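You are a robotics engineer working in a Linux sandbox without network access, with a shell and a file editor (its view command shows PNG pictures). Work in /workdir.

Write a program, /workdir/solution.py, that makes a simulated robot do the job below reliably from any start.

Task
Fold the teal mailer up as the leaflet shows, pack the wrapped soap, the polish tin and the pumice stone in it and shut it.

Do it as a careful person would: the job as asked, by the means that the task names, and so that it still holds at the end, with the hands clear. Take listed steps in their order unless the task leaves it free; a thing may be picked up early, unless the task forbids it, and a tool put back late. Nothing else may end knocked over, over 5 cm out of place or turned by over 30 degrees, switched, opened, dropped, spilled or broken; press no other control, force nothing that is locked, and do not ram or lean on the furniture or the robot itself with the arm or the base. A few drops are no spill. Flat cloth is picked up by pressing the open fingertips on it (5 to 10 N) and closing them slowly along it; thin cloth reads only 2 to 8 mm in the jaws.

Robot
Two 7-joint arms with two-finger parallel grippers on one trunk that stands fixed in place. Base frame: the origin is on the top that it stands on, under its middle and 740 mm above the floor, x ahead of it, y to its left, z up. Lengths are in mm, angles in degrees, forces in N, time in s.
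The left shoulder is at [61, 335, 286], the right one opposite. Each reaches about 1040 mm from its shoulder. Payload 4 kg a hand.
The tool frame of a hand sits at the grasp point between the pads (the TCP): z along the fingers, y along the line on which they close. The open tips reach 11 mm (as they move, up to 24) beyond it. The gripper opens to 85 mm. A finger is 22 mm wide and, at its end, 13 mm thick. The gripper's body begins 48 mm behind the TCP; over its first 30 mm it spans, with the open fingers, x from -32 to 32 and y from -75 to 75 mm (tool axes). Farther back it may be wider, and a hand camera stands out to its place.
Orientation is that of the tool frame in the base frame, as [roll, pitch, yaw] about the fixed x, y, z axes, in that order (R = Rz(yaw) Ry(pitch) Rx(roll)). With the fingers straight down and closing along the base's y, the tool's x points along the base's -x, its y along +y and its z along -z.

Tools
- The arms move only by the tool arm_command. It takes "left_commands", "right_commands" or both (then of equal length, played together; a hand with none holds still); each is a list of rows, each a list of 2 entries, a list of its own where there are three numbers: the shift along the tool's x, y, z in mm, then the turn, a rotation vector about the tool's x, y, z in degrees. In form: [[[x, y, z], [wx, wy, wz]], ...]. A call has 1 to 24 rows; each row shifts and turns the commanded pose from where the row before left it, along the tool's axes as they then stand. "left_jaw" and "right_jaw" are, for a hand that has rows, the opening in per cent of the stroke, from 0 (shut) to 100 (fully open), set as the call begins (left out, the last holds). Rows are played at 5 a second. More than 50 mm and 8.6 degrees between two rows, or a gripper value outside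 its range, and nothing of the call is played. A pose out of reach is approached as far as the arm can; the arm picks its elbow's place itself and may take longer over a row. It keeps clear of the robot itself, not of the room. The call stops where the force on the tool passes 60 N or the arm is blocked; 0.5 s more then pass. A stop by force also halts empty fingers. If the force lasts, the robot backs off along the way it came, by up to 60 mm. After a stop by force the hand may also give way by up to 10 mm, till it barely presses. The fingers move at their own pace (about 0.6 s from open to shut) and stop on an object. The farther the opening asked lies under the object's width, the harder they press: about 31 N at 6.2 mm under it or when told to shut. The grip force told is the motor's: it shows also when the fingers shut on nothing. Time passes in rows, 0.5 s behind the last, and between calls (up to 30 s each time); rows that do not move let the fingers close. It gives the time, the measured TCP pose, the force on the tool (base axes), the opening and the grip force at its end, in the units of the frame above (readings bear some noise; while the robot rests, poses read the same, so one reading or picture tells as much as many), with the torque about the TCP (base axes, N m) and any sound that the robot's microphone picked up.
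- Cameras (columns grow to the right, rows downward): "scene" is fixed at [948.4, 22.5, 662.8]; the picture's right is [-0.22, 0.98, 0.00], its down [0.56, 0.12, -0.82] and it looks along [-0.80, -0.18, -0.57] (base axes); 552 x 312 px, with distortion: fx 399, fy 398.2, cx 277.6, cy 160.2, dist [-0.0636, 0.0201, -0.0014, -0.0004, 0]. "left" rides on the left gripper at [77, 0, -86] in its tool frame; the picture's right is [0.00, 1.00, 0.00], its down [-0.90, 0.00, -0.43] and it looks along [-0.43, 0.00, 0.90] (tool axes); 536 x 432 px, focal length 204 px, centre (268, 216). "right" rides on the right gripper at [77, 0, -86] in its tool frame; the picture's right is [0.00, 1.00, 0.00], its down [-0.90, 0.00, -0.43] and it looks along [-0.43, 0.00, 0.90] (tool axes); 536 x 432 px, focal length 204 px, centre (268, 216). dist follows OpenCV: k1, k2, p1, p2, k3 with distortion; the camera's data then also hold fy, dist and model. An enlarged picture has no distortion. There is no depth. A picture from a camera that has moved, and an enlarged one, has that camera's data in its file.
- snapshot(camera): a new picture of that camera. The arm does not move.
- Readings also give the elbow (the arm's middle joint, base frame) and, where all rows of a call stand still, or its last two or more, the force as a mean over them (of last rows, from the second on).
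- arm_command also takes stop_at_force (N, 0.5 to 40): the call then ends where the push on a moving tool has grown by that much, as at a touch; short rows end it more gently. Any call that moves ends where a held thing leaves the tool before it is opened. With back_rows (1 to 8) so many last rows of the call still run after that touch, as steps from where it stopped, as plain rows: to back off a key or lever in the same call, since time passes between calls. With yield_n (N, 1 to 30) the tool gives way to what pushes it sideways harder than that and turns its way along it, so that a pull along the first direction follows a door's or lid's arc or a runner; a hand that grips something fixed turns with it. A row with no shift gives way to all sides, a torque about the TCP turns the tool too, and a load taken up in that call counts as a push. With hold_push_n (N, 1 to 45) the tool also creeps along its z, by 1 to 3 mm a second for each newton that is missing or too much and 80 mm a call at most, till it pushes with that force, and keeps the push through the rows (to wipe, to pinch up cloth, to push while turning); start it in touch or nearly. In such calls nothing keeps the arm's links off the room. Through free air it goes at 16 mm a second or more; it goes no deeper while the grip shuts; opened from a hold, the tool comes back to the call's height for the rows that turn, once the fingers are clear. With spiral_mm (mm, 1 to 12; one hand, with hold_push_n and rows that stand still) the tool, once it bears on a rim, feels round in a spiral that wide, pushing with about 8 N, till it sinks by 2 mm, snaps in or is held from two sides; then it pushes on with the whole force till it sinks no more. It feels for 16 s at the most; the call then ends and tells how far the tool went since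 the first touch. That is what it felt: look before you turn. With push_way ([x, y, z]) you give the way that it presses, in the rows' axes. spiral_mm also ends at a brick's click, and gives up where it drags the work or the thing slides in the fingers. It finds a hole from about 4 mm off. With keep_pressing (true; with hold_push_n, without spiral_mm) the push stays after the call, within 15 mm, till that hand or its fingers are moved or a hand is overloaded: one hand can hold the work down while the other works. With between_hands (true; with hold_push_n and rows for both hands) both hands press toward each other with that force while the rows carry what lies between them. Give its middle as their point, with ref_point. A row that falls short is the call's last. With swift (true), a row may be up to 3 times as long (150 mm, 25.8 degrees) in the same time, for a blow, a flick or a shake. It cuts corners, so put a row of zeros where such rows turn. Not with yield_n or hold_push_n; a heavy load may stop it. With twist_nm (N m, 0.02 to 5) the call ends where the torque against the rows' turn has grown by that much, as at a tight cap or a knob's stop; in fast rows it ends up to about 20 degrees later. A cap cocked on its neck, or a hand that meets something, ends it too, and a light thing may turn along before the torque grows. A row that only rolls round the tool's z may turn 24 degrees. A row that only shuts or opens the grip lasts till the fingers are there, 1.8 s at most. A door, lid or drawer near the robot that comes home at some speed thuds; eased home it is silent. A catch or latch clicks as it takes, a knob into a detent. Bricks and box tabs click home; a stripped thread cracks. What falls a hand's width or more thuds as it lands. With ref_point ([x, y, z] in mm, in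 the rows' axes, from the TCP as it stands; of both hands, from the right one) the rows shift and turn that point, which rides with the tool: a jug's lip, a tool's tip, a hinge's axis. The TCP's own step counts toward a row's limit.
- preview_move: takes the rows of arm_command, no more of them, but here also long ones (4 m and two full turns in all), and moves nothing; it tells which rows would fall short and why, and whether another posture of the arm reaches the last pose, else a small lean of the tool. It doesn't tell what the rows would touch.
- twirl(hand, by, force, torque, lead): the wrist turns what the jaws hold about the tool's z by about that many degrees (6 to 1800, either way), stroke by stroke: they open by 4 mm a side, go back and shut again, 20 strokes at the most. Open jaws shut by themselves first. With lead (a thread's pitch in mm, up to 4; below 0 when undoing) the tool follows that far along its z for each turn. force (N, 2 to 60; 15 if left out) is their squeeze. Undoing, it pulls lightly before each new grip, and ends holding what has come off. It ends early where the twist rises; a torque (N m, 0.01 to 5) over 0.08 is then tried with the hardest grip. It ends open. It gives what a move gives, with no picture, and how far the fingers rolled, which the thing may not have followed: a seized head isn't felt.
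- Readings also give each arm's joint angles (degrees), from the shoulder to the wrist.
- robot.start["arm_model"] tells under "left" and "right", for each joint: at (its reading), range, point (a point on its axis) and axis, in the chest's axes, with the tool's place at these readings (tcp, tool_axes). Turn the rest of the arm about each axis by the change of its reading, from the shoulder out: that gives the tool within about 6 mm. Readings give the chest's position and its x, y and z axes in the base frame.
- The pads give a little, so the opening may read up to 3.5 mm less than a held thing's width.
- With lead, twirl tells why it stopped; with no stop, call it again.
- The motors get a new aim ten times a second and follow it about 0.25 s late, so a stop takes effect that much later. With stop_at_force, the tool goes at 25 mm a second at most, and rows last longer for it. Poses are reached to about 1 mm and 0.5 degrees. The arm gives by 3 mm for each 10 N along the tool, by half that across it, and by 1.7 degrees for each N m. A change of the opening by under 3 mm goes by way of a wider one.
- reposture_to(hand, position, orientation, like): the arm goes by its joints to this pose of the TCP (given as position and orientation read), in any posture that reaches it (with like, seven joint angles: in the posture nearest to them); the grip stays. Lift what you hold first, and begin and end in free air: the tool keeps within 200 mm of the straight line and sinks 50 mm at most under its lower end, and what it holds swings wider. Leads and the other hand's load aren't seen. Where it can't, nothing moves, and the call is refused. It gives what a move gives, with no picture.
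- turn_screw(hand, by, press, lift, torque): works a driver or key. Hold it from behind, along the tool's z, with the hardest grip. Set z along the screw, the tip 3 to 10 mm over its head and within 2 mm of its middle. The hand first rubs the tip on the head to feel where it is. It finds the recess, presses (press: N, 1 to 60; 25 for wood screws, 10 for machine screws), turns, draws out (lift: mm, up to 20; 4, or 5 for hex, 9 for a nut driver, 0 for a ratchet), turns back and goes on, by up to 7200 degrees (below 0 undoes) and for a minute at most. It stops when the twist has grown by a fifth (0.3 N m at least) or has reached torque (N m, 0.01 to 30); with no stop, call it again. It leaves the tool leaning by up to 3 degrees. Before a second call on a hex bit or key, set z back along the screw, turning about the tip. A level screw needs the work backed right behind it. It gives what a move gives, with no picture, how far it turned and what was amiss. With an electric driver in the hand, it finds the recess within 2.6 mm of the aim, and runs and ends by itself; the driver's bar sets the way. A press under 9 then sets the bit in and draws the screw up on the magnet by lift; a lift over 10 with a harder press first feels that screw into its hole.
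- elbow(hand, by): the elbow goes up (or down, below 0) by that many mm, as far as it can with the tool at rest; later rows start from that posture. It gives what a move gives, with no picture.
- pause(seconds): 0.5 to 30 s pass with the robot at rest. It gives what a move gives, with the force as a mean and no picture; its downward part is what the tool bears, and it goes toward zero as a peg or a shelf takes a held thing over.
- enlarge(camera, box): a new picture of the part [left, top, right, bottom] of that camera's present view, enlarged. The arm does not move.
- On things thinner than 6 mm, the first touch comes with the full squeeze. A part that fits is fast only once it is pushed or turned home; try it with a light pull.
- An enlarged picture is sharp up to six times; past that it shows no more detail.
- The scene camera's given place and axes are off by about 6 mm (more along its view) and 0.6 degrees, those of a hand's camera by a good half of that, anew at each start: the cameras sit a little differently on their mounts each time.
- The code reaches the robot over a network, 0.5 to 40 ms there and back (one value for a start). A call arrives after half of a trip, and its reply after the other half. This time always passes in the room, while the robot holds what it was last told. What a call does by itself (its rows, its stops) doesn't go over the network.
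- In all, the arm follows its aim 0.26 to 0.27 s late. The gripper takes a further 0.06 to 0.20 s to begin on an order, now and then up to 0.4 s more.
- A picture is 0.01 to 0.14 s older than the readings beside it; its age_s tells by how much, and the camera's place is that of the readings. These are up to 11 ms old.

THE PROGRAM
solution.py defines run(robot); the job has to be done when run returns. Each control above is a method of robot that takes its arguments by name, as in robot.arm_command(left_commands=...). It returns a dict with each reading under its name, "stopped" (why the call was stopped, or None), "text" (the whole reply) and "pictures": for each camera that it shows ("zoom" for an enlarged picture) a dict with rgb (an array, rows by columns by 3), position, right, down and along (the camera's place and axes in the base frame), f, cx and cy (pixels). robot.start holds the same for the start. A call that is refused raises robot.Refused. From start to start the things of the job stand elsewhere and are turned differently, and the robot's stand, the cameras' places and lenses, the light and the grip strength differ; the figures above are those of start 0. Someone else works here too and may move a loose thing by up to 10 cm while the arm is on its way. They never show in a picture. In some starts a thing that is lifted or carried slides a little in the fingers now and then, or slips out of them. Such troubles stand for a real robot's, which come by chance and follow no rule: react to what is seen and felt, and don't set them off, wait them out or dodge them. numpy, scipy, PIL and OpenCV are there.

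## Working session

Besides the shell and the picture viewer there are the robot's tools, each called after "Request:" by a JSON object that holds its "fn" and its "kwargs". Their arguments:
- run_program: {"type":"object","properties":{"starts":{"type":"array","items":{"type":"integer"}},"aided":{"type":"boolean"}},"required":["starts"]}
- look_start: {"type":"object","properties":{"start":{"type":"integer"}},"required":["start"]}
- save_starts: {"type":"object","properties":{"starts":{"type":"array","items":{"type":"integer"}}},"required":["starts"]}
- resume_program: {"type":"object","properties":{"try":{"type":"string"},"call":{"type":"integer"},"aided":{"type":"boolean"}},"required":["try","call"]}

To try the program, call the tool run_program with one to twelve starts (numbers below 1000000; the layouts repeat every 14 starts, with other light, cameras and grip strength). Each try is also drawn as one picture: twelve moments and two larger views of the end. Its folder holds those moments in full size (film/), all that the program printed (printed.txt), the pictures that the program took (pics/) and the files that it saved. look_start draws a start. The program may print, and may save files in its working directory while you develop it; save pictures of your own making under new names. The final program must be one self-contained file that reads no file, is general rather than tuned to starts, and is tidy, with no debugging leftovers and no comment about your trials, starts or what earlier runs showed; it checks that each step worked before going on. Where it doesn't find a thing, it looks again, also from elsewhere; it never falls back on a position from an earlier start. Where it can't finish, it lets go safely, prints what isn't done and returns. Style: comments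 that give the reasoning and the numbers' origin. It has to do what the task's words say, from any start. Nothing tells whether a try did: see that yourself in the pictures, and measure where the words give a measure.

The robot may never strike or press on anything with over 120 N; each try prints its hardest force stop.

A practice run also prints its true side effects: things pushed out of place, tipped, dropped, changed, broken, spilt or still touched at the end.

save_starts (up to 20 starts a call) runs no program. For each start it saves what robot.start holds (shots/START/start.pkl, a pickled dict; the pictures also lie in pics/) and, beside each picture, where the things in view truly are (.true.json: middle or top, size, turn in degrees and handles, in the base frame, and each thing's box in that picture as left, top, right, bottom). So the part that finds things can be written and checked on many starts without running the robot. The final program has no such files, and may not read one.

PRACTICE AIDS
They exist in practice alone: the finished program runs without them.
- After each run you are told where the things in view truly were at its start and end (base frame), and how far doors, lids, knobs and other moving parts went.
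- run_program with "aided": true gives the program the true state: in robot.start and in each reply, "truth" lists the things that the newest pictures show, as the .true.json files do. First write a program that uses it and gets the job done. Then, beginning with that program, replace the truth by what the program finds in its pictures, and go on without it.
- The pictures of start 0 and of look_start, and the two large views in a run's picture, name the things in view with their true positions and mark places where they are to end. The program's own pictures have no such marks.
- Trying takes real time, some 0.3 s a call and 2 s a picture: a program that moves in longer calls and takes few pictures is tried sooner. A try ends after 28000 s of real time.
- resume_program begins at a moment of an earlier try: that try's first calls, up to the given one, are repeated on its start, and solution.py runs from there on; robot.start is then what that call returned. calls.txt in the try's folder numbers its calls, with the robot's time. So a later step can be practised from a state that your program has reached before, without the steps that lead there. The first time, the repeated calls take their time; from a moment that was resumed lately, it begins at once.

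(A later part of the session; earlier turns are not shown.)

```bash
cd /workdir; cat src/plan.py
```

```text
# ------------------------------------------------- choosing poses that have room
def column(centre, radius, top, step=16):
    a, z = np.meshgrid(np.arange(0, 360, step * 57 / radius), np.arange(0, top + 1, step))
    return np.column_stack([centre[0] + radius * cs(a.ravel()), centre[1] + radius * sn(a.ravel()), z.ravel()])


def shortfall(margin, wanted):
    """Cost of a margin: none from `wanted` on, endless below 0."""
    return np.inf if margin < 0 else max(0.0, 1 - margin / wanted) ** 2


def nearest(a, b):
    return float(np.sqrt(((a[:, None] - b) ** 2).sum(2).min()))


class Option:
    """One way to do a step with one hand: its poses (mailer frame), each with the opening and the folds there."""

    def __init__(self, hand, cost, frames, **details):
        self.hand, self.cost, self.frames = hand, cost, frames
        self.__dict__.update(details)


class Space:
    """What stands where, and how the hands get past it."""

    def __init__(self, rig):
        self.rig, self.M, self.folds = rig, None, {}
        plate = np.array(list(itertools.product(range(0, 76, 15), (-28, 0, 28), (55, 90))), float)
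        self.robot_points = np.vstack([column((0, 0), 50, 55), column((0, 0), 22, 700, 24), plate]
                                      + [column(arm.foot, 50, 330, 22) for arm in rig.arms.values()])
        self.clutter = np.zeros((0, 3))

    def surroundings(self, hand, pose, width, fingers=False):
        """Cost of a base-frame pose from the arm's limits, the robot's own parts, the bench and what stands on it."""
        arm, boxes = self.rig.arms[hand], hull(width)
        cost = shortfall(arm.slack(pose), 30)
        if cost < np.inf:
            cost += shortfall(gap(pose, boxes, self.robot_points) - 12, 25)
            cost += shortfall(gap(pose, boxes, self.clutter) - 2, 15)
            cost += shortfall(skin(pose, boxes[0 if fingers else FINGERS:])[:, 2].min() - 4, 10)
            cost += shortfall(np.hypot(*arm.links(pose)[:, :2].T).min() - 85, 40)
        return cost

    def apart(self, hand, pose, width, pose2, width2):
        """Cost of the two arms' nearness; their links are 46 mm in radius."""
        a, b = self.rig.arms[hand].links(pose), self.rig.arms[other(hand)].links(pose2)
        links = min(nearest(a[:-3], b), nearest(a, b[:-3]))
        cost = shortfall(links - 110, 50)
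        if cost < np.inf and nearest(np.vstack([a[-4:], pose[0]]), np.vstack([b[-4:], pose2[0]])) < 240:
            hands = min(gap(pose, hull(width), skin(pose2, hull(width2))), gap(pose2, hull(width2), skin(pose, hull(width))))
            cost += shortfall(hands - 6, 20)
        return cost

    def rate(self, option, M, cards=None, give=0):
        """Cost of an option by itself. The card may be pushed aside by `give` mm."""
        worst = 0
        if min(self.rig.arms[option.hand].slack(M.pose(frame[0])) for frame in option.frames) < 0:
            return np.inf
        for pose, width, folds in option.frames:
            points = card({**self.folds, **folds}) if cards is None else cards
            cost = shortfall(gap(pose, hull(width)[FINGERS:], points) - 1.5 + give, 5 + give)
            if cost < np.inf:
                cost += self.surroundings(option.hand, M.pose(pose), width)
            worst = max(worst, cost)
            if worst == np.inf:
                break
        return option.cost + worst

    def ranked(self, options, M, keep=25, **how):
        rated = []
        for option in sorted(options, key=lambda o: o.cost):
            if len(rated) >= keep and option.cost > sorted(c for c, _ in rated)[keep - 1]:
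                break
            cost = self.rate(option, M, **how)
            if cost < np.inf:
                rated.append((cost, option))
        return sorted(rated, key=lambda r: r[0])[:keep]

    def best_pair(self, works, holds, M=None, give=0, extra=None):
        """The cheapest working and holding option that go together, as (cost, work, hold)."""
        M, best = M or self.M, (np.inf, None, None)
        for hand in HANDS:
            mine = self.ranked([o for o in works if o.hand == hand], M, give=give)
            if not mine:
                continue
            swept = np.vstack([card({**self.folds, **folds}) for _, _, folds in mine[0][1].frames])
            theirs = self.ranked([o for o in holds if o.hand != hand], M, keep=60, cards=np.unique(swept.round(), axis=0))
            pairs = [(a + b + (extra(w, h) if extra else 0), w, h) for a, w in mine for b, h in theirs]
            for cost, work, hold in sorted(pairs, key=lambda p: p[0]):
                if cost >= best[0]:
                    break
                held, held_width, _ = hold.frames[0]
                worst = 0
                for pose, width, _ in work.frames[::-1]:
                    worst = max(worst, self.apart(hand, M.pose(pose), width, M.pose(held), held_width))
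                    if cost + worst >= best[0]:
                        break
                else:
                    best = cost + worst, work, hold
        return best

    def free(self, hand, path, width, points):
        """Whether a hand gets along a path in free air. Where it starts or ends close to things, it may stay as close."""
        rig, partner = self.rig, other(hand)
        poses = between(rig.aim[hand], path, 35, 12)
        arm, boxes = rig.arms[hand], hull(width)
        ends = [rig.aim[hand], path[-1]]
        if min(arm.slack(pose) for pose in poses) < min(0, arm.slack(ends[0])):
            return False
        close = [min(15, gap(pose, boxes, points) - 1) for pose in ends]
        for pose in poses:
            away = [np.linalg.norm(pose[0] - end[0]) for end in ends]
            if gap(pose, boxes, points) < min(15, *[c + max(0, a - 100) / 4 for c, a in zip(close, away)]):
                return False
            if np.hypot(*arm.links(pose)[:, :2].T).min() < 80:
                return False
            if self.apart(hand, pose, width, rig.aim[partner], rig.width(partner)) == np.inf:
                return False
        return True

    def ways(self, start, goal):
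        """Paths from one pose to another: draw back, cross over at some height, come in."""
        def azimuth(R):
            level = R[:, 0] - R[:, 2] * R[2, 0] / (R[2, 2] - 1)
            return np.degrees(np.arctan2(level[1], level[0]))

        def raised(pose, height, along):
            way = unit(Z - along * (pose[1][:, 2] + Z))
            return shifted(pose, way * max(0, height - pose[0][2]) / way[2])

        yield [goal]
        first, turn = azimuth(start[1]), wrap(azimuth(goal[1]) - azimuth(start[1]))
        out = self.M.R @ -V if self.M else U
        for ahead, height, back, into in itertools.product((0, 100, 200), (130, 200, 270, 330), (1, 0), (1, 0)):
            a, b = raised(start, height, back), raised(goal, height, into)
            for by in (None, turn, turn - 360 * np.sign(turn)):
                if by is None:
                    middle = [between(a, [b], 1e4, 1e4)[0]] if not ahead else None
                    if middle:
                        yield [a, b, goal]
                    continue
                yield [a] + [(a[0] + (b[0] - a[0]) * t + out * ahead * np.sin(np.pi * t), tool(first + by * t))
                             for t in (0.25, 0.5, 0.75)] + [b, goal]

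    def travel(self, hand, goal, width=None, then=()):
        """Takes a hand through free air to a base-frame pose, from which it can follow `then`."""
        rig = self.rig
        points = np.vstack([self.robot_points, self.clutter] + ([self.M.out(card(self.folds))] if self.M else []))
        widest = rig.width(hand) if width is None else width
        refused = 0
        for path in self.ways(rig.aim[hand], goal):
            if refused < 4 and self.free(hand, path, widest, points):
                if rig.reaches(hand, path + list(then)):
                    rig.move({hand: path}, jaws=None if width is None else {hand: width})
                    if not rig.settle(hand, goal):
                        raise Failed("the arm was held up on its way")
                    return
                refused += 1
        raise Failed(f"the {hand} hand finds no way")

    def make_way(self, hand, poses):
        """Parks a hand, unless it is clear of the base-frame poses that the other one is about to take."""
        rig = self.rig

        def crowding(pose):
            return max(self.apart(hand, pose, 85, p, 85) for p in poses)

        if crowding(rig.aim[hand]) == 0 and rig.aim[hand][0][2] > 100:
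            return
        shoulder, spots = rig.arms[hand].shoulder, []
        points = self.M.out(card(self.folds))
        for bearing, far, z in itertools.product(range(-75, 76, 15), (330, 430, 530), (240, 320)):
            pose = shoulder * (1, 1, 0) + (far * cs(bearing), far * sn(bearing), z), tool(bearing)
            cost = self.surroundings(hand, pose, 85) + shortfall(gap(pose, hull(85), points) - 20, 30)
            if cost < np.inf:
                spots.append((cost + 3 * crowding(pose) + np.linalg.norm(pose[0] - rig.aim[hand][0]) / 1000, pose))
        for cost, pose in sorted(spots, key=lambda s: s[0])[:5]:
            try:
                return self.travel(hand, pose)
            except Failed:
                continue
        raise Failed(f"the {hand} hand finds no place to wait")
```

```bash
cd /workdir; sed -n 1,215p src/steps.py
```

```text
# ------------------------------------------------------------------ the steps
def arc(angle, radius, behind=1.5):
    """(outward, up) from a crease of a point on the outer face of a panel folded by that angle."""
    return radius * cs(angle) + behind * sn(angle), 1.5 + radius * sn(angle) - behind * cs(angle)


def grid(**choices):
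    return [dict(zip(choices, values)) for values in itertools.product(*choices.values())]


class Folder(Space):
    def log(self, hand, tag, *keys):
        g = self.rig
        p, R = self.M.local(g.pose(hand))
        print(tag, hand[0], p + R[:, 2] * tip_z(g.width(hand)), "F", g.force(hand) @ self.M.R, "w", g.width(hand), ab(g.now, *keys))

    def see(self):
        self.M = true_frame(self.rig.now) or self.M

    def poses(self, frames):
        return [self.M.pose(frame[0]) for frame in frames]

    def run(self, hand, frames, mm=4, deg=3, keys=(), parts=1, **options):
        for part in np.array_split(np.arange(len(frames)), parts):
            self.rig.move({hand: self.poses([frames[i] for i in part])}, mm=mm, deg=deg, **options)
            tag = frames[part[-1]][2]
            self.log(hand, str([round(a) for a in tag.values()] if isinstance(tag, dict) else tag), *keys)

    def come(self, option, lead=15):
        """Brings a hand to just before the first pose of an option."""
        poses = self.poses(option.frames)
        before = shifted(poses[0], Z * lead)
        self.travel(option.hand, before, option.frames[0][1], then=poses)

    # ---- holding
    def presses(self):
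        return [Option(o["hand"], (o["forward"] + abs(o["side"]) + abs(o["u"]) + 2 * (o["v"] - 22)) / 100,
                       [(tips_at((o["u"], o["v"], 3), tool(o["camera"], o["forward"], o["side"]), 0), 0, {})], **{"u": o["u"], "o": o})
                for o in grid(hand=HANDS, u=(-70, -45, -20, 20, 45, 70), v=(22, 35), camera=(-90, -45, -135, 0, 180, 90),
                              forward=(0, 15, 30), side=(-30, -15, 0, 15, 30))]

    def press(self, hold, force=44):
        g, hand = self.rig, hold.hand
        self.come(hold, 20)
        pose = self.poses(hold.frames)[0]
        low = skin(pose, hull(0)[:FINGERS])[:, 2].min()
        g.move({hand: [shifted(pose, Z * (3 - low - 5))]}, mm=4)
        for _ in range(3):
            missing = force - g.force(hand)[2]
            if missing > 4:
                g.shift(hand, -Z * min(missing, 30) * 0.33)
        self.log(hand, "press")

    def pinches(self, places=(-60, -30, 0, 30, 60)):
        return [Option(o["hand"], abs(o["side"]) / 100 + (0.3 if abs(o["u"]) < 20 else 0),
                       [(tips_at((o["u"], -56.5, 26 + 11 * abs(sn(o["side"]))), tool(o["camera"], 0, o["side"]), 3), 3, {"front": 90})], u=o["u"], o=o)
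                for o in grid(hand=HANDS, u=places, camera=(0, 180), side=(-40, -30, -15, 0, 15, 30, 40))]

    def wall_pinches(self, s):
        return [Option(o["hand"], (o["forward"] - o["v"]) / 100,
                       [(tips_at((s * 100.3, o["v"], 26 + 11 * sn(o["forward"])), tool(-90, o["forward"]), 10), 10, {})], u=s * 100, o=o)
                for o in grid(hand=HANDS, v=(0, -20), forward=(0, 15))]

    def pinch(self, hold):
        g, hand = self.rig, hold.hand
        pose = self.poses(hold.frames)[0]
        self.travel(hand, shifted(pose, -pose[1][:, 2] * 55), 60, then=[pose])
        g.move({hand: [pose]}, mm=15)
        g.jaws(hand, 0, 4)
        self.log(hand, "pinch", "fw")

    def let_go(self, hand, width=30):
        g = self.rig
        g.jaws(hand, width, 2)
        g.shift(hand, -g.aim[hand][1][:, 2] * 70, mm=20)

    def carry(self, hand, to):
        g = self.rig
        here = g.aim[hand]
        there = to.pose(self.M.local(here))
        g.move({hand: [shifted(here, 3 * Z), shifted(there, 3 * Z), there]}, mm=12, deg=3)
        self.M = to
        self.log(hand, "carried", "fw")

    # ---- lifting a flat panel
    def bite(self, hand, outside, inside, inward, force):
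        """Presses a pad against the edge of a flat panel. Gives the shift that this took from `inside`."""
        g, way = self.rig, self.M.R @ inward
        g.move({hand: [self.M.pose(outside[0])] * 4}, mm=6)
        self.log(hand, "outside")
        up, off = np.clip((g.force(hand)[2] - 3) / 3, -1, 3), 1
        for _ in range(6):
            g.move({hand: [shifted(self.M.pose(inside[0]), way * off + Z * up)] * 4}, mm=4)
            felt = g.force(hand)
            missing = force + 0.7 * max(0, felt[2]) + felt @ way
            self.log(hand, f"bite {off:.1f} {up:.1f} {missing:.1f}")
            if missing < 1.5:
                return inward * off + Z * up
            off += min(3.5, 0.6 * missing)
            up += np.clip((felt[2] - 3) / 6, -0.5, 1)
        raise Failed("no edge was felt")

    # ---- front wall
    def front_options(self):
        options = []
        for o in grid(hand=HANDS, u=(-70, -40, 40, 70), camera=(0, 180), side=(-15, 0, 15), forward=(5, 25)):
            def frame(angle, radius=None, o=o):
                out, up = arc(angle, radius or np.interp(angle, (0, 60, 120), (55, 46, 45)))
                R = tool(o["camera"], np.interp(angle, (30, 100), (5, o["forward"])), o["side"])
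                up += 11 * abs(sn(o["side"])) - np.interp(angle, (0, 10), (1, 0))
                return pad_at((o["u"], -56.5 - out, up), R, 48, -V), 48, {"front": angle}
            frames = [frame(0, 68)] + [frame(a) for a in (0, 15, 30, 50, 70, 90, 110, 130, 145, 160)]
            options.append(Option(o["hand"], abs(o["side"]) / 30 + o["forward"] / 100, frames, u=o["u"], frame=frame, o=o))
        return options

    def fold_front(self):
        g = self.rig
        cost, work, hold = self.best_pair(self.front_options(), self.presses(), extra=lambda w, h: abs(w.u - h.u) / 150)
        print("front", round(cost, 2), work.o, hold.o)
        hand = work.hand
        self.make_way(hand, self.poses(hold.frames))
        self.press(hold)
        self.come(work)
        off = self.bite(hand, work.frames[0], work.frame(0, 54), V, 13)
        self.run(hand, [(shifted(work.frame(a, 54)[0], off), 0, a) for a in (10, 20, 30, 38)], mm=2.2, keys=["fw"])
        self.run(hand, [work.frame(30, 62), work.frame(6, 64)], mm=8, keys=["fw"])
        self.run(hand, [work.frame(8)] + work.frames[2:], mm=5, parts=2, keys=["fw"])
        g.call("pause", seconds=9)
        self.log(hand, "held", "fw")
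        self.run(hand, [work.frame(a) for a in (130, 100, 80)], mm=12, keys=["fw"])
        g.move({hand: [shifted(g.aim[hand], Z * 50)], hold.hand: [shifted(g.aim[hold.hand], Z * 30)]}, mm=15)
        self.folds["front"] = 86
        self.log(hand, "done", "fw")

    # ---- back wall
    def lifts(self):
        options = []
        for hold in self.pinches():
            for lean in (0.25,):
                p, R = hold.frames[0][0]
                hinge = np.array([p[0], -56.5, 1.5])
                frames = [((hinge + 113 * (V - cs(a) * V + sn(a) * Z) + rot(U, -lean * a) @ (p - hinge), rot(U, -lean * a) @ R), 3, {"front": 90})
                          for a in (0, 15, 30, 45, 60, 75)]
                options.append(Option(hold.hand, hold.cost + 0.7 - lean, frames, u=hold.u, o=(hold.o, lean)))
        return options

    def back_presses(self):
        return [Option(o["hand"], (abs(o["side"]) + abs(o["forward"])) / 100,
                       [(tips_at((o["u"], 88, 3), tool(o["camera"], o["forward"], o["side"]), 0), 0, {})], u=o["u"], o=o)
                for o in grid(hand=HANDS, u=(-80, -50, 50, 80), camera=(-90, -45, -135, 0, 180, 45, 135, 90),
                              forward=(-15, 0, 15), side=(-40, -20, 0, 20, 40))]

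    def crush_options(self):
        options = []
        for o in grid(hand=HANDS, s=(1, -1), camera=(0, 180), side=(0, 15, 30), forward=(0, 15)):
            R = tool(o["camera"], 0, o["s"] * o["side"])

            def hook(angle, behind=0, o=o):
                out, up = arc(angle, 156)
                Q = tool(o["camera"], o["forward"] * np.interp(angle, (40, 80), (1, 0)), o["s"] * o["side"])
                return pad_at((o["s"] * 116, 56.5 + out + behind, up - np.interp(angle, (30, 90), (22, 34))), Q, 60, V), 60, {"back": angle}

            def grip(angle, o=o, R=R):
                return (tips_at((o["s"] * 116, 56.5 + 61 * cs(angle), 61 * sn(angle) + 62), R, 3), 3,
                        {"back": angle, "lid": 90 - angle})
            frames = [hook(31, 18)] + [hook(a) for a in (33, 45, 60, 80)]
            options.append(Option(o["hand"], (o["side"] + o["forward"]) / 100, frames + [grip(90), grip(115)], s=o["s"], grip=grip, o=o))
        return options

    # ---- ears and side walls
    def bear(self, hand, force):
        """Pushes a hand down till it bears on the bench with that force. Gives the way that it took."""
        g, way = self.rig, 0
        for _ in range(8):
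            missing = force - g.force(hand)[2]
            if missing < 3:
                break
            g.shift(hand, -Z * min(missing, 30) * 0.28)
            way += min(missing, 30) * 0.28
        return way

    def ear_options(self, wall, s):
        name, options = (wall + " ear", s), []
        first, back = self.folds.get(name, 0), wall == "back"
        if back:
            choices = grid(hand=HANDS, turn=(0, 45, 90), side=(0, 15, 30), ahead=(15, 30, 40), last=(0, 15), forward=(10, 25))
        else:
            choices = grid(hand=HANDS, turn=(90, -90), side=(0, 15), ahead=(0,), last=(0, 15), forward=(0, -10))
        for o in choices:
            def frame(angle, o=o):
                camera = -np.interp(angle, (10, 100), (o["turn"], 90 if back else o["turn"]))
                R = tool(90 + s * (camera - 90), np.interp(angle, (30, 150), (o["ahead"], o["forward"])),
                         s * np.interp(angle, (10, 90, 150), (o["side"], 0, o["last"])))
                radius = np.interp(angle, (10, 60, 150), (46 if back else 38, 37, 40))
                at = s * (100 + radius), 71 if back else -79
                tip = touching(name, {**self.folds, name: angle}, at, R, SHUT)
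                return tips_at(tip + Z * max(0, 7 - (tip + SHUT @ R.T)[:, 2].min()), R, 0), 0, {name: max(angle, first)}
            frames = [frame(a) for a in np.linspace(first, 166, 10)]
            behind = shifted(frames[0][0], V * (12 if back else -12)), 0, {}
            options.append(Option(o["hand"], (o["side"] + o["ahead"] + o["last"] + abs(o["forward"])) / 150, [behind] + frames, frame=frame, o=o))
        return options

    def fold_ear(self, work, name, key):
        g, hand = self.rig, work.hand
        poses = self.poses(work.frames)
        outward = self.M.R @ U * name[1]
        before = shifted(poses[0], 32 * outward + 8 * Z)
        self.travel(hand, before, 0, then=poses)
        g.move({hand: poses[:1]}, mm=15)
        self.log(hand, "at", key, "bw")
        self.run(hand, work.frames[1:], mm=10, keys=[key, "fw", "bw"], parts=3)
        g.call("pause", seconds=2)
        self.log(hand, "held", key)
```

```bash
cd /workdir; sed -n 215,420p src/steps.py
```

```text
        self.log(hand, "held", key)
        self.run(hand, [(shifted(work.frame(a)[0], Z * up), 0, a) for a, up in ((145, 0), (120, 6), (95, 16), (80, 50))], mm=16, deg=8, keys=[key, "bw"])
        self.folds[name] = 95

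    def nudge_options(self, s):
        options = []
        for o in grid(hand=HANDS, turn=(0, 45), side=(0, 15), forward=(10, 25)):
            R = tool(90 - s * (o["turn"] + 90), o["forward"], s * o["side"])
            frames = []
            for wall, above in ((70, 12), (70, 0), (80, 0), (90, 0), (93, 0)):
                Q, t = placed(("back ear", s), {"back": wall, ("back ear", s): 90})
                edge = Q @ (s * 142, 103.2, 1.5) + t
                frames.append((tips_at(edge + (0, -4, above), R, 0), 0, {"back": min(wall, 90)}))
            options.append(Option(o["hand"], (o["turn"] / 3 + o["side"] + o["forward"]) / 100, frames, o=o))
        return options

    def nudge(self, work, s):
        g, hand = self.rig, work.hand
        self.come(work, 0)
        self.run(hand, work.frames[1:], mm=4, keys=["bw", "lr"[s > 0] + "be"], parts=2)
        g.shift(hand, Z * 25, mm=10)
        self.log(hand, "nudged", "bw")
        self.folds["back"] = 84

    def roll_options(self, s):
        outer, top, inner, options = ("outer", s), ("top", s), ("inner", s), []
        for o in grid(hand=HANDS, camera=(-90,), forward=(0, 15, 30), side=(0, 15)):
            def outer_pad(crease, angle, radius, folds, o=o):
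                out, up = arc(angle, radius)
                R = tool(o["camera"], o["forward"], s * 5)
                up += 11 * sn(o["forward"]) - np.interp(angle, (0, 5), (1, 0))
                return pad_at((s * (crease + out), np.interp(angle, (55, 100), (-28, -20)), up), R, 54, s * U), 54, folds

            def curl(angle, radius=62, outer_pad=outer_pad):
                return outer_pad(167, angle, radius, {inner: angle})

            def lift(angle, radius=None, outer_pad=outer_pad):
                return outer_pad(103.5, 18 + 1.1 * angle, radius or np.interp(angle, (0, 35), (104, 98)), {outer: angle, top: 45})

            def over(angle, fold, radius, lean, o=o):
                R = tool(o["camera"], o["forward"] * np.interp(fold, (40, 90), (1, 0.5)), s * lean)
                folds = {outer: angle, top: max(0, fold - 25), inner: min(fold, 25)}
                tip = touching(inner, folds, (s * (170.5 + radius), 0), R, FINGER * (1, -s * np.sign(R[0, 1]), 1))
                return pad_at(tip, R, 54, -s * U), 54, folds

            def down(z, lean, width, fold, o=o):
                R = tool(o["camera"], o["forward"] / 2 * lean / 25, s * lean)
                return pad_at((s * 106.5, 0, z), R, width, s * U), width, {outer: 90, top: 90, inner: fold}
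            lifts = [curl(0, 75), curl(0), curl(40)] + [lift(a) for a in range(0, 76, 15)]
            overs = ([over(a, f, r, o["side"]) for a, f, r in ((28, 22, 42), (50, 28, 36), (72, 30, 26))] + [over(90, 35, 14, 20)]
                     + [over(90, f, r, 25) for f, r in ((55, 17), (75, 24), (92, 33))] + [down(38, 22, 54, 10), down(35, 14, 54, 20), down(34, 5, 54, 30)])
            options.append(Option(o["hand"], (o["forward"] + 15 - o["side"]) / 100, lifts + overs, curl=curl, lift=lift, lifts=lifts, overs=overs, down=down, o=o))
        return options

    def roll(self, work, s):
        g, hand = self.rig, work.hand
        keys = ["lr"[s > 0] + k for k in ("ow", "wt", "iw", "fe", "be")]
        self.come(work)
        off = self.bite(hand, work.lifts[0], work.curl(0), -s * U, 9)
        self.run(hand, [(shifted(work.curl(a)[0], off), 0, a) for a in (10, 20, 30, 40, 50)], mm=4, keys=keys, parts=1)
        self.run(hand, [work.curl(40, 72), work.curl(6, 72)], mm=12, keys=keys)
        self.run(hand, [work.curl(a, r) for a, r in ((6, 56), (17, 53), (30, 51))], mm=5, keys=keys)
        self.run(hand, work.lifts[3:], mm=7, keys=keys, parts=4)
        if float(ab(g.now, keys[0]).split('=')[-1]) < 60: raise Failed('no lift')
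        self.run(hand, [work.lift(55), work.lift(35), work.lift(18)], mm=15, keys=keys)
        first = work.overs[0][0]
        g.move({hand: [shifted(g.aim[hand], Z * 45), self.M.pose(shifted(first, Z * 60)), self.M.pose(first)]}, mm=25)
        self.log(hand, "behind", *keys)
        self.roll2(work, s)

    def roll2(self, work, s):
        g, hand = self.rig, work.hand
        keys = ["lr"[s > 0] + k for k in ("ow", "wt", "iw", "fe", "be")] + ["bw"]
        self.run(hand, work.overs[1:], mm=6, deg=4, keys=keys, parts=9)
        for z, width in ((33, 40), (30, 26)):
            g.move({hand: self.poses([work.down(z, 0, width, 0)])}, mm=6, jaws={hand: width})
            self.log(hand, f"jaws {width}", *keys)
        self.seat(hand, s, work.o["camera"])

    def seat(self, hand, s, camera):
        g = self.rig
        keys = ["lr"[s > 0] + k for k in ("ow", "wt", "iw", "fe", "be")] + ["bw"]

        def astride(lean):
            return self.M.pose(tips_at((s * 100.3, 0, 30), tool(camera, 0, s * lean), 10))
        g.heard = ""
        for _ in range(3):
            g.move({hand: [astride(-8)]}, mm=5, deg=4, jaws={hand: 22})
            self.log(hand, "tilt", *keys)
            g.jaws(hand, 0, 1)
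            g.move({hand: [astride(2)]}, deg=2)
            self.log(hand, "rolled", *keys)
            if g.width(hand) < 11:
                break
        for force in (20, 26, 32, 38):
            if "click" in g.heard:
                break
            self.bear(hand, force)
            self.log(hand, f"bear {force}", *keys)
        print([l for l in g.heard.split("\n") if "click" in l.lower()])

    # ---- the lid and its flaps
    def wing_options(self, s):
        options = []
        for o in grid(hand=HANDS, lean=(8, 15, 22)):
            def on_lid(u, along, off, slope):
                return np.array([s * u, 62 + along * cs(slope) - off * sn(slope), 62 + along * sn(slope) + off * cs(slope)])

            def turned(angle, width=3, behind=0, o=o):
                R = tool(90 - s * (90 + angle), -o["lean"])
                point = on_lid(92 + 38 * cs(angle), 68, 38 * sn(angle) - behind, 90 - o["lean"])
                return tips_at(point, R, width), width, {"lid": 6 - o["lean"], ("wing", s): angle}

            def pushed(u, along, off, slope, lean, angle):
                return pad_at(on_lid(u, along, off + 11, slope), tool(-90, -lean), 40, s * U), 40, {"lid": slope - 84, ("wing", s): angle}
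            around = turned(22, 75, 14 + (28 - o["lean"]) * 1.2)
            turns = [(*around[:2], {})] + [turned(a) for a in (22, 40, 60, 80, 98)]
            pushes = [pushed(90, 65, 24, 70, o["lean"], 95), pushed(70, 58, 20, 66, 5, 135), pushed(56, 50, 12, 60, 0, 160), pushed(49, 48, 4, 52, 0, 170)]
            options.append(Option(o["hand"], (22 - o["lean"]) / 30, turns + pushes, turns=turns, pushes=pushes, o=o))
        return options

    def fold_wing(self, work, s):
        g, hand = self.rig, work.hand
        keys = ["lr"[s > 0] + "lw", "l", "bw"]
        self.come(work, 45)
        self.run(hand, work.turns[:1], mm=15, keys=keys)
        self.run(hand, work.turns[1:2] * 2, mm=8, keys=keys, jaws={hand: 0})
        self.run(hand, work.turns[2:], mm=8, deg=7, keys=keys, parts=2)
        self.run(hand, work.pushes, mm=7, deg=5, keys=keys, parts=4, jaws={hand: 40})
        g.call("pause", seconds=1.5)
        self.run(hand, [(shifted(work.pushes[2][0], self.M.R.T @ Z * up + (s * out, -ahead, 0)), 0, up) for out, ahead, up in ((5, 20, 10), (40, 45, 25), (55, 45, 80))], mm=16, keys=keys)
        self.folds.update({("wing", s): 98, "lid": -20})

    def on_tuck(self, slope, fold, radius, u, behind=0):
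        """A point of the tuck, for a lid that stands so many degrees up from lying back."""
        way = slope + fold
        return np.array([u, 63.4 + 109 * cs(slope) + radius * cs(way) + behind * sn(way), 62 + 109 * sn(slope) + radius * sn(way) - behind * cs(way)])

    def tuck_options(self):
        options = []
        for o in grid(hand=HANDS, u=(-30, 0, 30), camera=(0, 180), side=(-15, 0, 15)):
            def frame(slope, fold, width=3, o=o):
                R = tool(o["camera"], slope + fold - 90, o["side"])
                return tips_at(self.on_tuck(slope, fold, 24 + 11 * abs(sn(o["side"])), o["u"]), R, width), width, {"lid": slope - 84, "tuck": fold}
            over = shifted(frame(63, 27, 85)[0], 22 * V), 85, {}
            frames = [over] + [frame(*a) for a in ((63, 27), (50, 55), (38, 82), (28, 107))]
            options.append(Option(o["hand"], abs(o["side"]) / 50 + abs(o["u"]) / 200, frames, frame=frame, o=o))
        return options

    def fold_tuck(self, work):
        g, hand = self.rig, work.hand
        keys = ["l", "t", "tf", "bw"]
        self.come(work, 45)
        self.run(hand, work.frames[:1], mm=15, keys=keys)
        self.run(hand, work.frames[1:2] * 2, mm=8, keys=keys, jaws={hand: 0})
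        self.run(hand, work.frames[2:], mm=8, deg=5, keys=keys, parts=3)
        g.call("pause", seconds=2)
        self.run(hand, [work.frame(60, 55)], mm=10, deg=5, keys=keys)
        self.let_go(hand, 70)
        self.log(hand, "tuck", *keys)
        self.folds.update({"tuck": 58, "lid": -22})

    def rim_presses(self, s):
        options = []
        for o in grid(hand=HANDS, forward=(0, 15), side=(25,)):
            R = tool(90 - 90 * s, o["forward"], s * o["side"])
            options.append(Option(o["hand"], o["forward"] / 100, [(tips_at(np.array([s * 104, 0, 65]) + 3 * R[:, 0], R, 0), 0, {})], o=o))
        return options

    def shut_options(self):
        options = []
        for o in grid(hand=HANDS, u=(-30, 0, 30), camera=(0, 180), side=(-15, 0, 15)):
            def frame(slope, fold, lean, radius=36, o=o):
                R = tool(o["camera"], lean, o["side"])
                point = self.on_tuck(slope, fold, radius, o["u"], np.interp(slope + fold, (120, 200), (7, 1.5)))
                return pad_at(point + Z * 11 * abs(sn(o["side"])), R, 50, -V), 50, {"lid": slope - 88, "tuck": fold}

            def home(slope, lean, o=o):
                R = tool(o["camera"], lean, o["side"])
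                point = o["u"], 63 + 70 * cs(slope) + 1.5 * sn(slope), 62 + 70 * sn(slope) - 1.5 * cs(slope) + 11 * abs(sn(o["side"]))
                return pad_at(point, R, 62, V), 62, {"lid": slope - 90, "tuck": 95}
            behind = shifted(frame(60, 58, 0)[0], 25 * V), 50, {}
            frames = [behind] + [frame(*a) for a in ((62, 55, 0), (80, 72, 0), (95, 92, 0), (110, 106, 0), (130, 112, 3), (146, 114, 8), (156, 112, 16))]
            options.append(Option(o["hand"], abs(o["side"]) / 50 + abs(o["u"]) / 200, frames, homes=[home(165, 8), home(173, 4), home(180, 2)], o=o))
        return options

    def shut(self, work):
        g, hand = self.rig, work.hand
        keys = ["l", "t", "tf", "bw", "fw", "llw", "rlw"]
        self.come(work, 45)
        self.run(hand, work.frames, mm=7, keys=keys, parts=8)
        self.run(hand, work.homes, mm=5, keys=keys, parts=3, jaws={hand: 62})
        for force in (6, 12):
            self.bear(hand, force)
            self.log(hand, "bear", *keys)
        print([l for l in g.heard.split("\n") if "heard" in l.lower()])
        for _ in range(4):
            g.shift(hand, Z * 15, mm=5)
            self.log(hand, "up", *keys)
```

```bash
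cd /workdir; cat mk dev/dbg.py dev/off.py dev/rect.py; for t in 9 10 16 19 20 21 22 23 24; do echo "# --- t$t"; cat dev/t$t.py; done; tail -22 runs/031_start3/solution.py
```

```text
#!/bin/bash
cat src/geo.py src/rig.py src/plan.py dev/dbg.py src/steps.py "$@" > solution.py && python3 -m py_compile solution.py && echo built

import pickle
np.set_printoptions(precision=1, suppress=True, linewidth=200)
def st0(n): return pickle.load(open(f'/workdir/shots/{n}/start.pkl','rb'))
def truth(r,name):
    for t in r.get('truth') or []:
        if t['name']==name: return t
def true_frame(r):
    t=truth(r,'teal mailer'); return t and Frame(*t['centre'][:2],t['yaw'])
def ab(r,*keys):
    a={''.join(w[0] for w in t['name'][12:].split()):t['now'] for t in r.get('truth') or [] if t['name'].startswith('teal mailer ') and 'now' in t}
    t=truth(r,'teal mailer')
    return (f"M={t['centre']},{t['yaw']},{t['tilt']} " if t else '')+' '.join(f"{k}={a.get(k)}" for k in keys)
def patch(robot,n):
    s=st0(n)
    for k in('arm_model','chest axes','chest position','pictures'):
        if not robot.start.get(k): robot.start[k]=s[k]
def zoom(robot,P,mm,cam='scene'):
    p=robot.start['pictures'][cam]; d=np.array(P)-p['position']; z=d@p['along']; x=p['cx']+p['f']*(d@p['right'])/z; y=p['cy']+p['f']*(d@p['down'])/z
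    w=mm*p['f']/z; H,W=p['rgb'].shape[:2]; h=w*H/W
    return robot.enlarge(camera=cam,box=[int(max(0,x-w)),int(max(0,y-h)),int(min(W,x+w)),int(min(H,y+h))])
def swivel(g,h):
    a=g.arms[h]; e,w=a.joints(g.pose(h)); return round(float(np.linalg.norm(e-np.array(g.now[h+'_elbow']))))
def show(g,h,tag=''):
    print(tag,h,g.pose(h)[0],'err',g.pose(h)[0]-g.aim[h][0],'q',np.array(g.now[h+'_joint angles']).round(),'elbow off',swivel(g,h),'slack',round(g.arms[h].slack(g.pose(h))))
# offline planner harness
import sys,time
exec(open('/workdir/solution.py').read())
class Fake:
    def __init__(s,n): s.start=st0(n)
def make(n):
    g=Rig(Fake(n)); f=Folder(g); return g,f
def why(f,o,M=None):
    M=M or f.M
    for pose,w,folds in o.frames:
        P=M.pose(pose); B=hull(w)
        gs={n:gap(pose,B[FINGERS:],card({**f.folds,**folds},[n])) for n in PANELS}; n=min(gs,key=gs.get)
        print('  ',pose[0]+pose[1][:,2]*tip_z(w),{k:round(v) for k,v in folds.items()},'slack',round(f.rig.arms[o.hand].slack(P)),n,round(gs[n]),'robot',round(gap(P,B,f.robot_points)),'low',round(skin(P,B[FINGERS:])[:,2].min()))
import numpy as np, cv2, pickle
def project(pic,P):
    d=P-pic['position']; z=d@pic['along']
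    x=(d@pic['right'])/z; y=(d@pic['down'])/z
    if 'dist' in pic:
        k1,k2,p1,p2,k3=pic['dist']; r2=x*x+y*y; s=1+k1*r2+k2*r2*r2+k3*r2**3
        x,y=x*s+2*p1*x*y+p2*(r2+2*x*x), y*s+p1*(r2+2*y*y)+2*p2*x*y
    return pic['f']*x+pic['cx'], pic.get('fy',pic['f'])*y+pic['cy'], z
# --- t9
def run(robot):
    g=Rig(robot); f=Folder(g); f.see()
    for h in HANDS: g.unwind(h)
    f.fold_front(); f.see()
    T=Frame(345,-64,90)
    c,lift,hold=f.best_pair(f.lifts(),f.back_presses(),T); print(round(c,2),lift.o,hold.o)
    A,B=lift.hand,hold.hand
    f.make_way(B,f.poses(lift.frames[:1])+[T.pose(lift.frames[0][0])])
    f.pinch(lift); f.carry(A,T); f.see()
    f.press(hold,30)
    f.run(A,lift.frames[1:],mm=8,parts=4,keys=['fw','bw','l']); g.call('pause',seconds=5); f.log(B,'B')
    f.run(A,lift.frames[-2::-1],mm=10,parts=2,keys=['fw','bw','l'])
    g.shift(B,Z*15,mm=5); g.shift(B,Z*50,mm=10);  f.log(B,'B','fw','bw','l')
    g.jaws(A,40); f.log(A,'A','fw','bw','l'); zoom(robot,f.M.out((0,50,20)),300)
# --- t10
def run(robot):
    patch(robot,3); g=Rig(robot); f=Folder(g); f.M=Frame(355,-63,90); f.folds={'front':87,'back':33}
    A,B='right','left'
    w=[o for o in f.crush_options() if o.o==dict(hand='left',s=1,camera=0,side=15,forward=0)][0]
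    k='rlw'
    f.come(w,50); f.run(B,w.frames[:2],mm=15,keys=['bw','l',k])
    f.run(B,w.frames[2:5],mm=10,parts=3,keys=['bw','l',k])
    g.move({B:f.poses([w.grip(84)]*2)},mm=8,jaws={B:0}); f.log(B,'grip','bw','l',k)
    d=f.M.R@(0,55,0); g.move({h:[shifted(g.aim[h],d)] for h in HANDS},mm=12); f.M.c+=d; f.log(B,'back','bw','l',k)
    f.run(B,[w.grip(90)],keys=['bw','l',k])
    dz=0
    for i in range(8):
        m=20-g.force(B)[2]
        if m<3: break
        g.shift(B,-Z*m*.28); dz-=m*.28; f.log(B,f'press {dz:.1f}','bw','l',k)
    G=lambda a:(shifted(w.grip(a)[0],Z*dz),0,a)
    f.run(B,[G(100),G(110),G(120)],keys=['bw','l',k],parts=3)
    f.let_go(A); g.shift(A,f.M.R@(0,-60,40)); f.log(B,'alone','fw','bw','l',k)
    for a in (130,140,146,150): f.run(B,[G(a)],keys=['bw','l',k,'rbe'])
    g.call('pause',seconds=8); f.log(B,'held','bw','l',k)
    f.run(B,[G(a) for a in (135,120,105)]+[w.grip(90)],mm=8,keys=['bw','l',k,'rbe'],parts=2)
    g.jaws(B,85); g.shift(B,Z*100); f.log(B,'free','fw','bw','l',k,'rbe'); zoom(robot,f.M.out((0,50,50)),300)
# --- t16
def setup(f):
    f.folds={'front':90,'back':84,'lid':-27}
    f.folds['front ear',-1]=-13; f.folds['back ear',-1]=-15
    for k in ('front ear','back ear','outer','top','inner'): f.folds[k,1]=90
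def run(robot):
    patch(robot,3); g=Rig(robot); f=Folder(g); f.M=Frame(293,-56,85); setup(f)
    s=-1
    g.shift('left',Z*60)
    T=Frame(293,50,85)
    f.make_way('left',[g.aim['right'],T.pose(f.M.local(g.aim['right']))])
    f.carry('right',T); f.see(); f.let_go('right',50); f.see()
    c,w,h=f.best_pair(f.ear_options('front',s),f.wall_pinches(1),give=5); print(c,w.o,h.o)
    f.make_way(w.hand,f.poses(h.frames))
    f.pinch(h); f.bear(h.hand,20); f.see(); f.log(h.hand,'bear','fw')
    f.fold_ear(w,('front ear',s),'lfe')
    c,w,h=f.best_pair(f.ear_options('back',s),[h],give=5); print(c,w.o,h.o)
    f.fold_ear(w,('back ear',s),'lbe'); f.see()
    c,w,h=f.best_pair(f.roll_options(s),[h],give=5); print(c,w.o,h.o)
    f.roll(w,s)
    g.jaws(w.hand,40); g.shift(w.hand,Z*80); f.log(w.hand,'end','low','lwt','liw','bw','fw','l'); zoom(robot,f.M.out((0,0,30)),200)
# --- t19
def setup(f):
    f.folds={'front':90,'back':84,'lid':-18,('wing',-1):102}
    for s in (1,-1):
        for k in ('front ear','back ear','outer','top','inner'): f.folds[k,s]=90
def run(robot):
    patch(robot,3); g=Rig(robot); f=Folder(g); f.M=Frame(294,50,85); setup(f)
    T=Frame(294,-60,90)
    c,w,h=f.best_pair(f.wing_options(1),f.wall_pinches(-1),T,give=5); print(c,w.o,h.o)
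    g.shift('left',Z*5); g.aim['left']=g.pose('left')
    f.pinch(h); f.let_go('left',50); f.carry('right',T); f.bear('right',20); f.see()
    f.fold_wing(w,1)
    g.call('snapshot',camera='scene'); f.log('left','wing','rlw','l')
    c,w,h=f.best_pair(f.tuck_options(),[h],give=5); print(c,w.o,h.o)
    f.fold_tuck(w)
    zoom(robot,f.M.out((0,60,90)),200); g.call('pause',seconds=.5)
# --- t20
def setup(f):
    f.folds={'front':90,'back':84,'lid':-18,('wing',-1):102}
    for s in (1,-1):
        for k in ('front ear','back ear','outer','top','inner'): f.folds[k,s]=90
def run(robot):
    patch(robot,3); g=Rig(robot); f=Folder(g); f.M=Frame(296,-61,90); setup(f)
    h=[o for o in f.wall_pinches(-1) if o.o=={'hand': 'right', 'v': -20, 'forward': 15}][0]
    c,w,h=f.best_pair(f.wing_options(1),[h],give=5); print(c,w.o,h.o)
    f.fold_wing(w,1)
    g.call('snapshot',camera='scene'); f.log('left','wing','rlw','l')
    c,w,h=f.best_pair(f.tuck_options(),[h],give=5); print(c,w.o,h.o)
    f.fold_tuck(w)
    zoom(robot,f.M.out((0,60,90)),200); g.call('pause',seconds=.5)
# --- t21
def setup(f):
    f.folds={'front':90,'back':84,'lid':-18,('wing',-1):102,('wing',1):97}
    for s in (1,-1):
        for k in ('front ear','back ear','outer','top','inner'): f.folds[k,s]=90
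def run(robot):
    patch(robot,3); g=Rig(robot); f=Folder(g); f.M=Frame(296,-61,90); setup(f)
    h=[o for o in f.wall_pinches(-1) if o.o=={'hand': 'right', 'v': -20, 'forward': 15}][0]
    c,w,h=f.best_pair(f.tuck_options(),[h],give=5); print(c,w.o,h.o)
    f.fold_tuck(w)
    zoom(robot,f.M.out((0,60,90)),200); g.call('pause',seconds=.5)
# --- t22
def setup(f):
    f.folds={'front':90,'back':84,'lid':-21,('wing',-1):102,('wing',1):97,'tuck':53}
    for s in (1,-1):
        for k in ('front ear','back ear','outer','top','inner'): f.folds[k,s]=90
def run(robot):
    patch(robot,3); g=Rig(robot); f=Folder(g); f.M=Frame(297,-59,90); setup(f)
    c,w,h=f.best_pair(f.shut_options(),f.rim_presses(1),give=5); print(c,w.o,h.o)
    g.shift('right',Z*5); g.aim['right']=g.pose('right'); f.let_go('right',30); f.see()
    f.make_way('right',f.poses(h.frames))
    f.come(h,20); f.run(h.hand,h.frames,mm=5); f.log(h.hand,'rim'); f.bear(h.hand,30); f.log(h.hand,'rim','rwt','riw'); f.see()
    f.shut(w)
    zoom(robot,f.M.out((0,0,60)),200); g.call('pause',seconds=.5)
# --- t23
def setup(f):
    f.folds={'front':90,'back':84,'lid':-21,('wing',-1):102,('wing',1):97,'tuck':53}
    for s in (1,-1):
        for k in ('front ear','back ear','outer','top','inner'): f.folds[k,s]=90
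def run(robot):
    patch(robot,3); g=Rig(robot); f=Folder(g); f.M=Frame(296,-61,90); setup(f)
    w=[o for o in f.shut_options() if o.o=={'hand': 'right', 'u': -30, 'camera': 0, 'side': 0}][0]
    f.shut(w)
    zoom(robot,f.M.out((0,0,60)),200); g.call('pause',seconds=.5)
# --- t24
def run(robot):
    g=Rig(robot); f=Folder(g); M=true_frame(robot.start); views=[]
    T=[t for t in robot.start['truth'] if t['name'] in ('wrapped soap','polish tin','pumice stone')]
    for h in HANDS: g.unwind(h)
    f.M=M
    for h in HANDS:
        sh=g.arms[h].shoulder; poses=[]
        c=M.out((0,40,0)); out=unit((c-sh)*(1,1,0)); bearing=np.degrees(np.arctan2(out[1],out[0]))
        if h=='right' and c[1]<-250: bearing=0
        for turn,z in ((-85,260),(0,150),(85,260)):
            az=bearing+turn; p=c+Z*z+np.array([cs(az),sn(az),0])*(z-130)*0.5
            p[0]=max(p[0],230)
            while g.arms[h].slack((p,tool(az)))<15: p=p-out*10
            poses.append((p,tool(az)))
        f.make_way(other(h),poses)
        for p in poses:
            try: f.travel(h,p,85)
            except Failed as e: print(e); continue
            r=robot.snapshot(camera=h); views.append((h,r['pictures'][h],dict(g.now,pictures=None),r.get('truth')))
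    f.make_way('left',[(t['centre']+Z*20,tool(90)) for t in T])
    for t in T:
        for h in HANDS:
            p=np.array(t['centre'])+Z*20; out=p-g.arms[h].shoulder; az=np.degrees(np.arctan2(out[1],out[0]))
            print(t['name'],h,p,round(g.arms[h].slack((p,tool(az)))))
            if h=='right':
                txt=robot.preview_move(right_commands=as_rows(g.aim[h],[(p+(80,0,200),tool(az)),(p+(0,0,150),tool(az)),(p,tool(az))]))['text']; print('    ',txt[:400])
    r=robot.snapshot(camera='scene'); views.append(('scene',r['pictures']['scene'],dict(g.now,pictures=None),r.get('truth')))
    pickle.dump((robot.start,views),open('views.pkl','wb'))
    lift=[o for o in f.lifts() if o.o[0]==dict(hand='right',u=-60,camera=0,side=0)][0]
    g.aim[A]=f.M.pose(lift.frames[0][0])
    f.run(A,lift.frames[1:],mm=12,parts=2,keys=['fw','bw','l']); g.call('pause',seconds=3); f.log(B,'B')
    g.shift(B,Z*15,mm=8); f.log(A,'A','fw','bw','l')
    f.run(A,lift.frames[-2:-4:-1],mm=12,keys=['fw','bw','l'])
    g.shift(B,Z*130)
    f.M=Frame(355,-63,90)
    f.run(A,lift.frames[-4::-1],mm=12,keys=['fw','bw','l']); f.see()
    f.folds['back']=36
    hold=Option(A,0,lift.frames[:1],o=0)
    c,w,_=f.best_pair([o for o in f.crush_options() if o.hand==B],[hold],give=10); print(c,w.o)
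    k='rlw' if w.s>0 else 'llw'
    f.come(w,50); f.run(B,w.frames[:2],mm=15,keys=['bw','l',k])
    f.run(B,w.frames[2:5],mm=10,parts=3,keys=['bw','l',k])
    g.move({B:f.poses([w.grip(88)])},mm=8,jaws={B:0}); f.log(B,'grip','bw','l',k)
    f.run(B,[w.grip(100),w.grip(118)],keys=['bw','l',k])
    f.let_go(A); g.shift(A,f.M.R@(0,-60,40)); f.log(B,'alone','fw','bw','l',k)
    for a in (130,140,146,150): f.run(B,[w.grip(a)],keys=['bw','l',k,'rbe'])
    zoom(robot,f.M.out((0,50,50)),300)
    g.call('pause',seconds=8); f.log(B,'held','bw','l',k)
    f.run(B,[w.grip(a) for a in (135,120,105,90)],mm=8,keys=['bw','l',k,'rbe'])
    g.jaws(B,85); g.shift(B,Z*100); f.log(B,'free','fw','bw','l',k,'rbe'); zoom(robot,f.M.out((0,50,50)),300)
```

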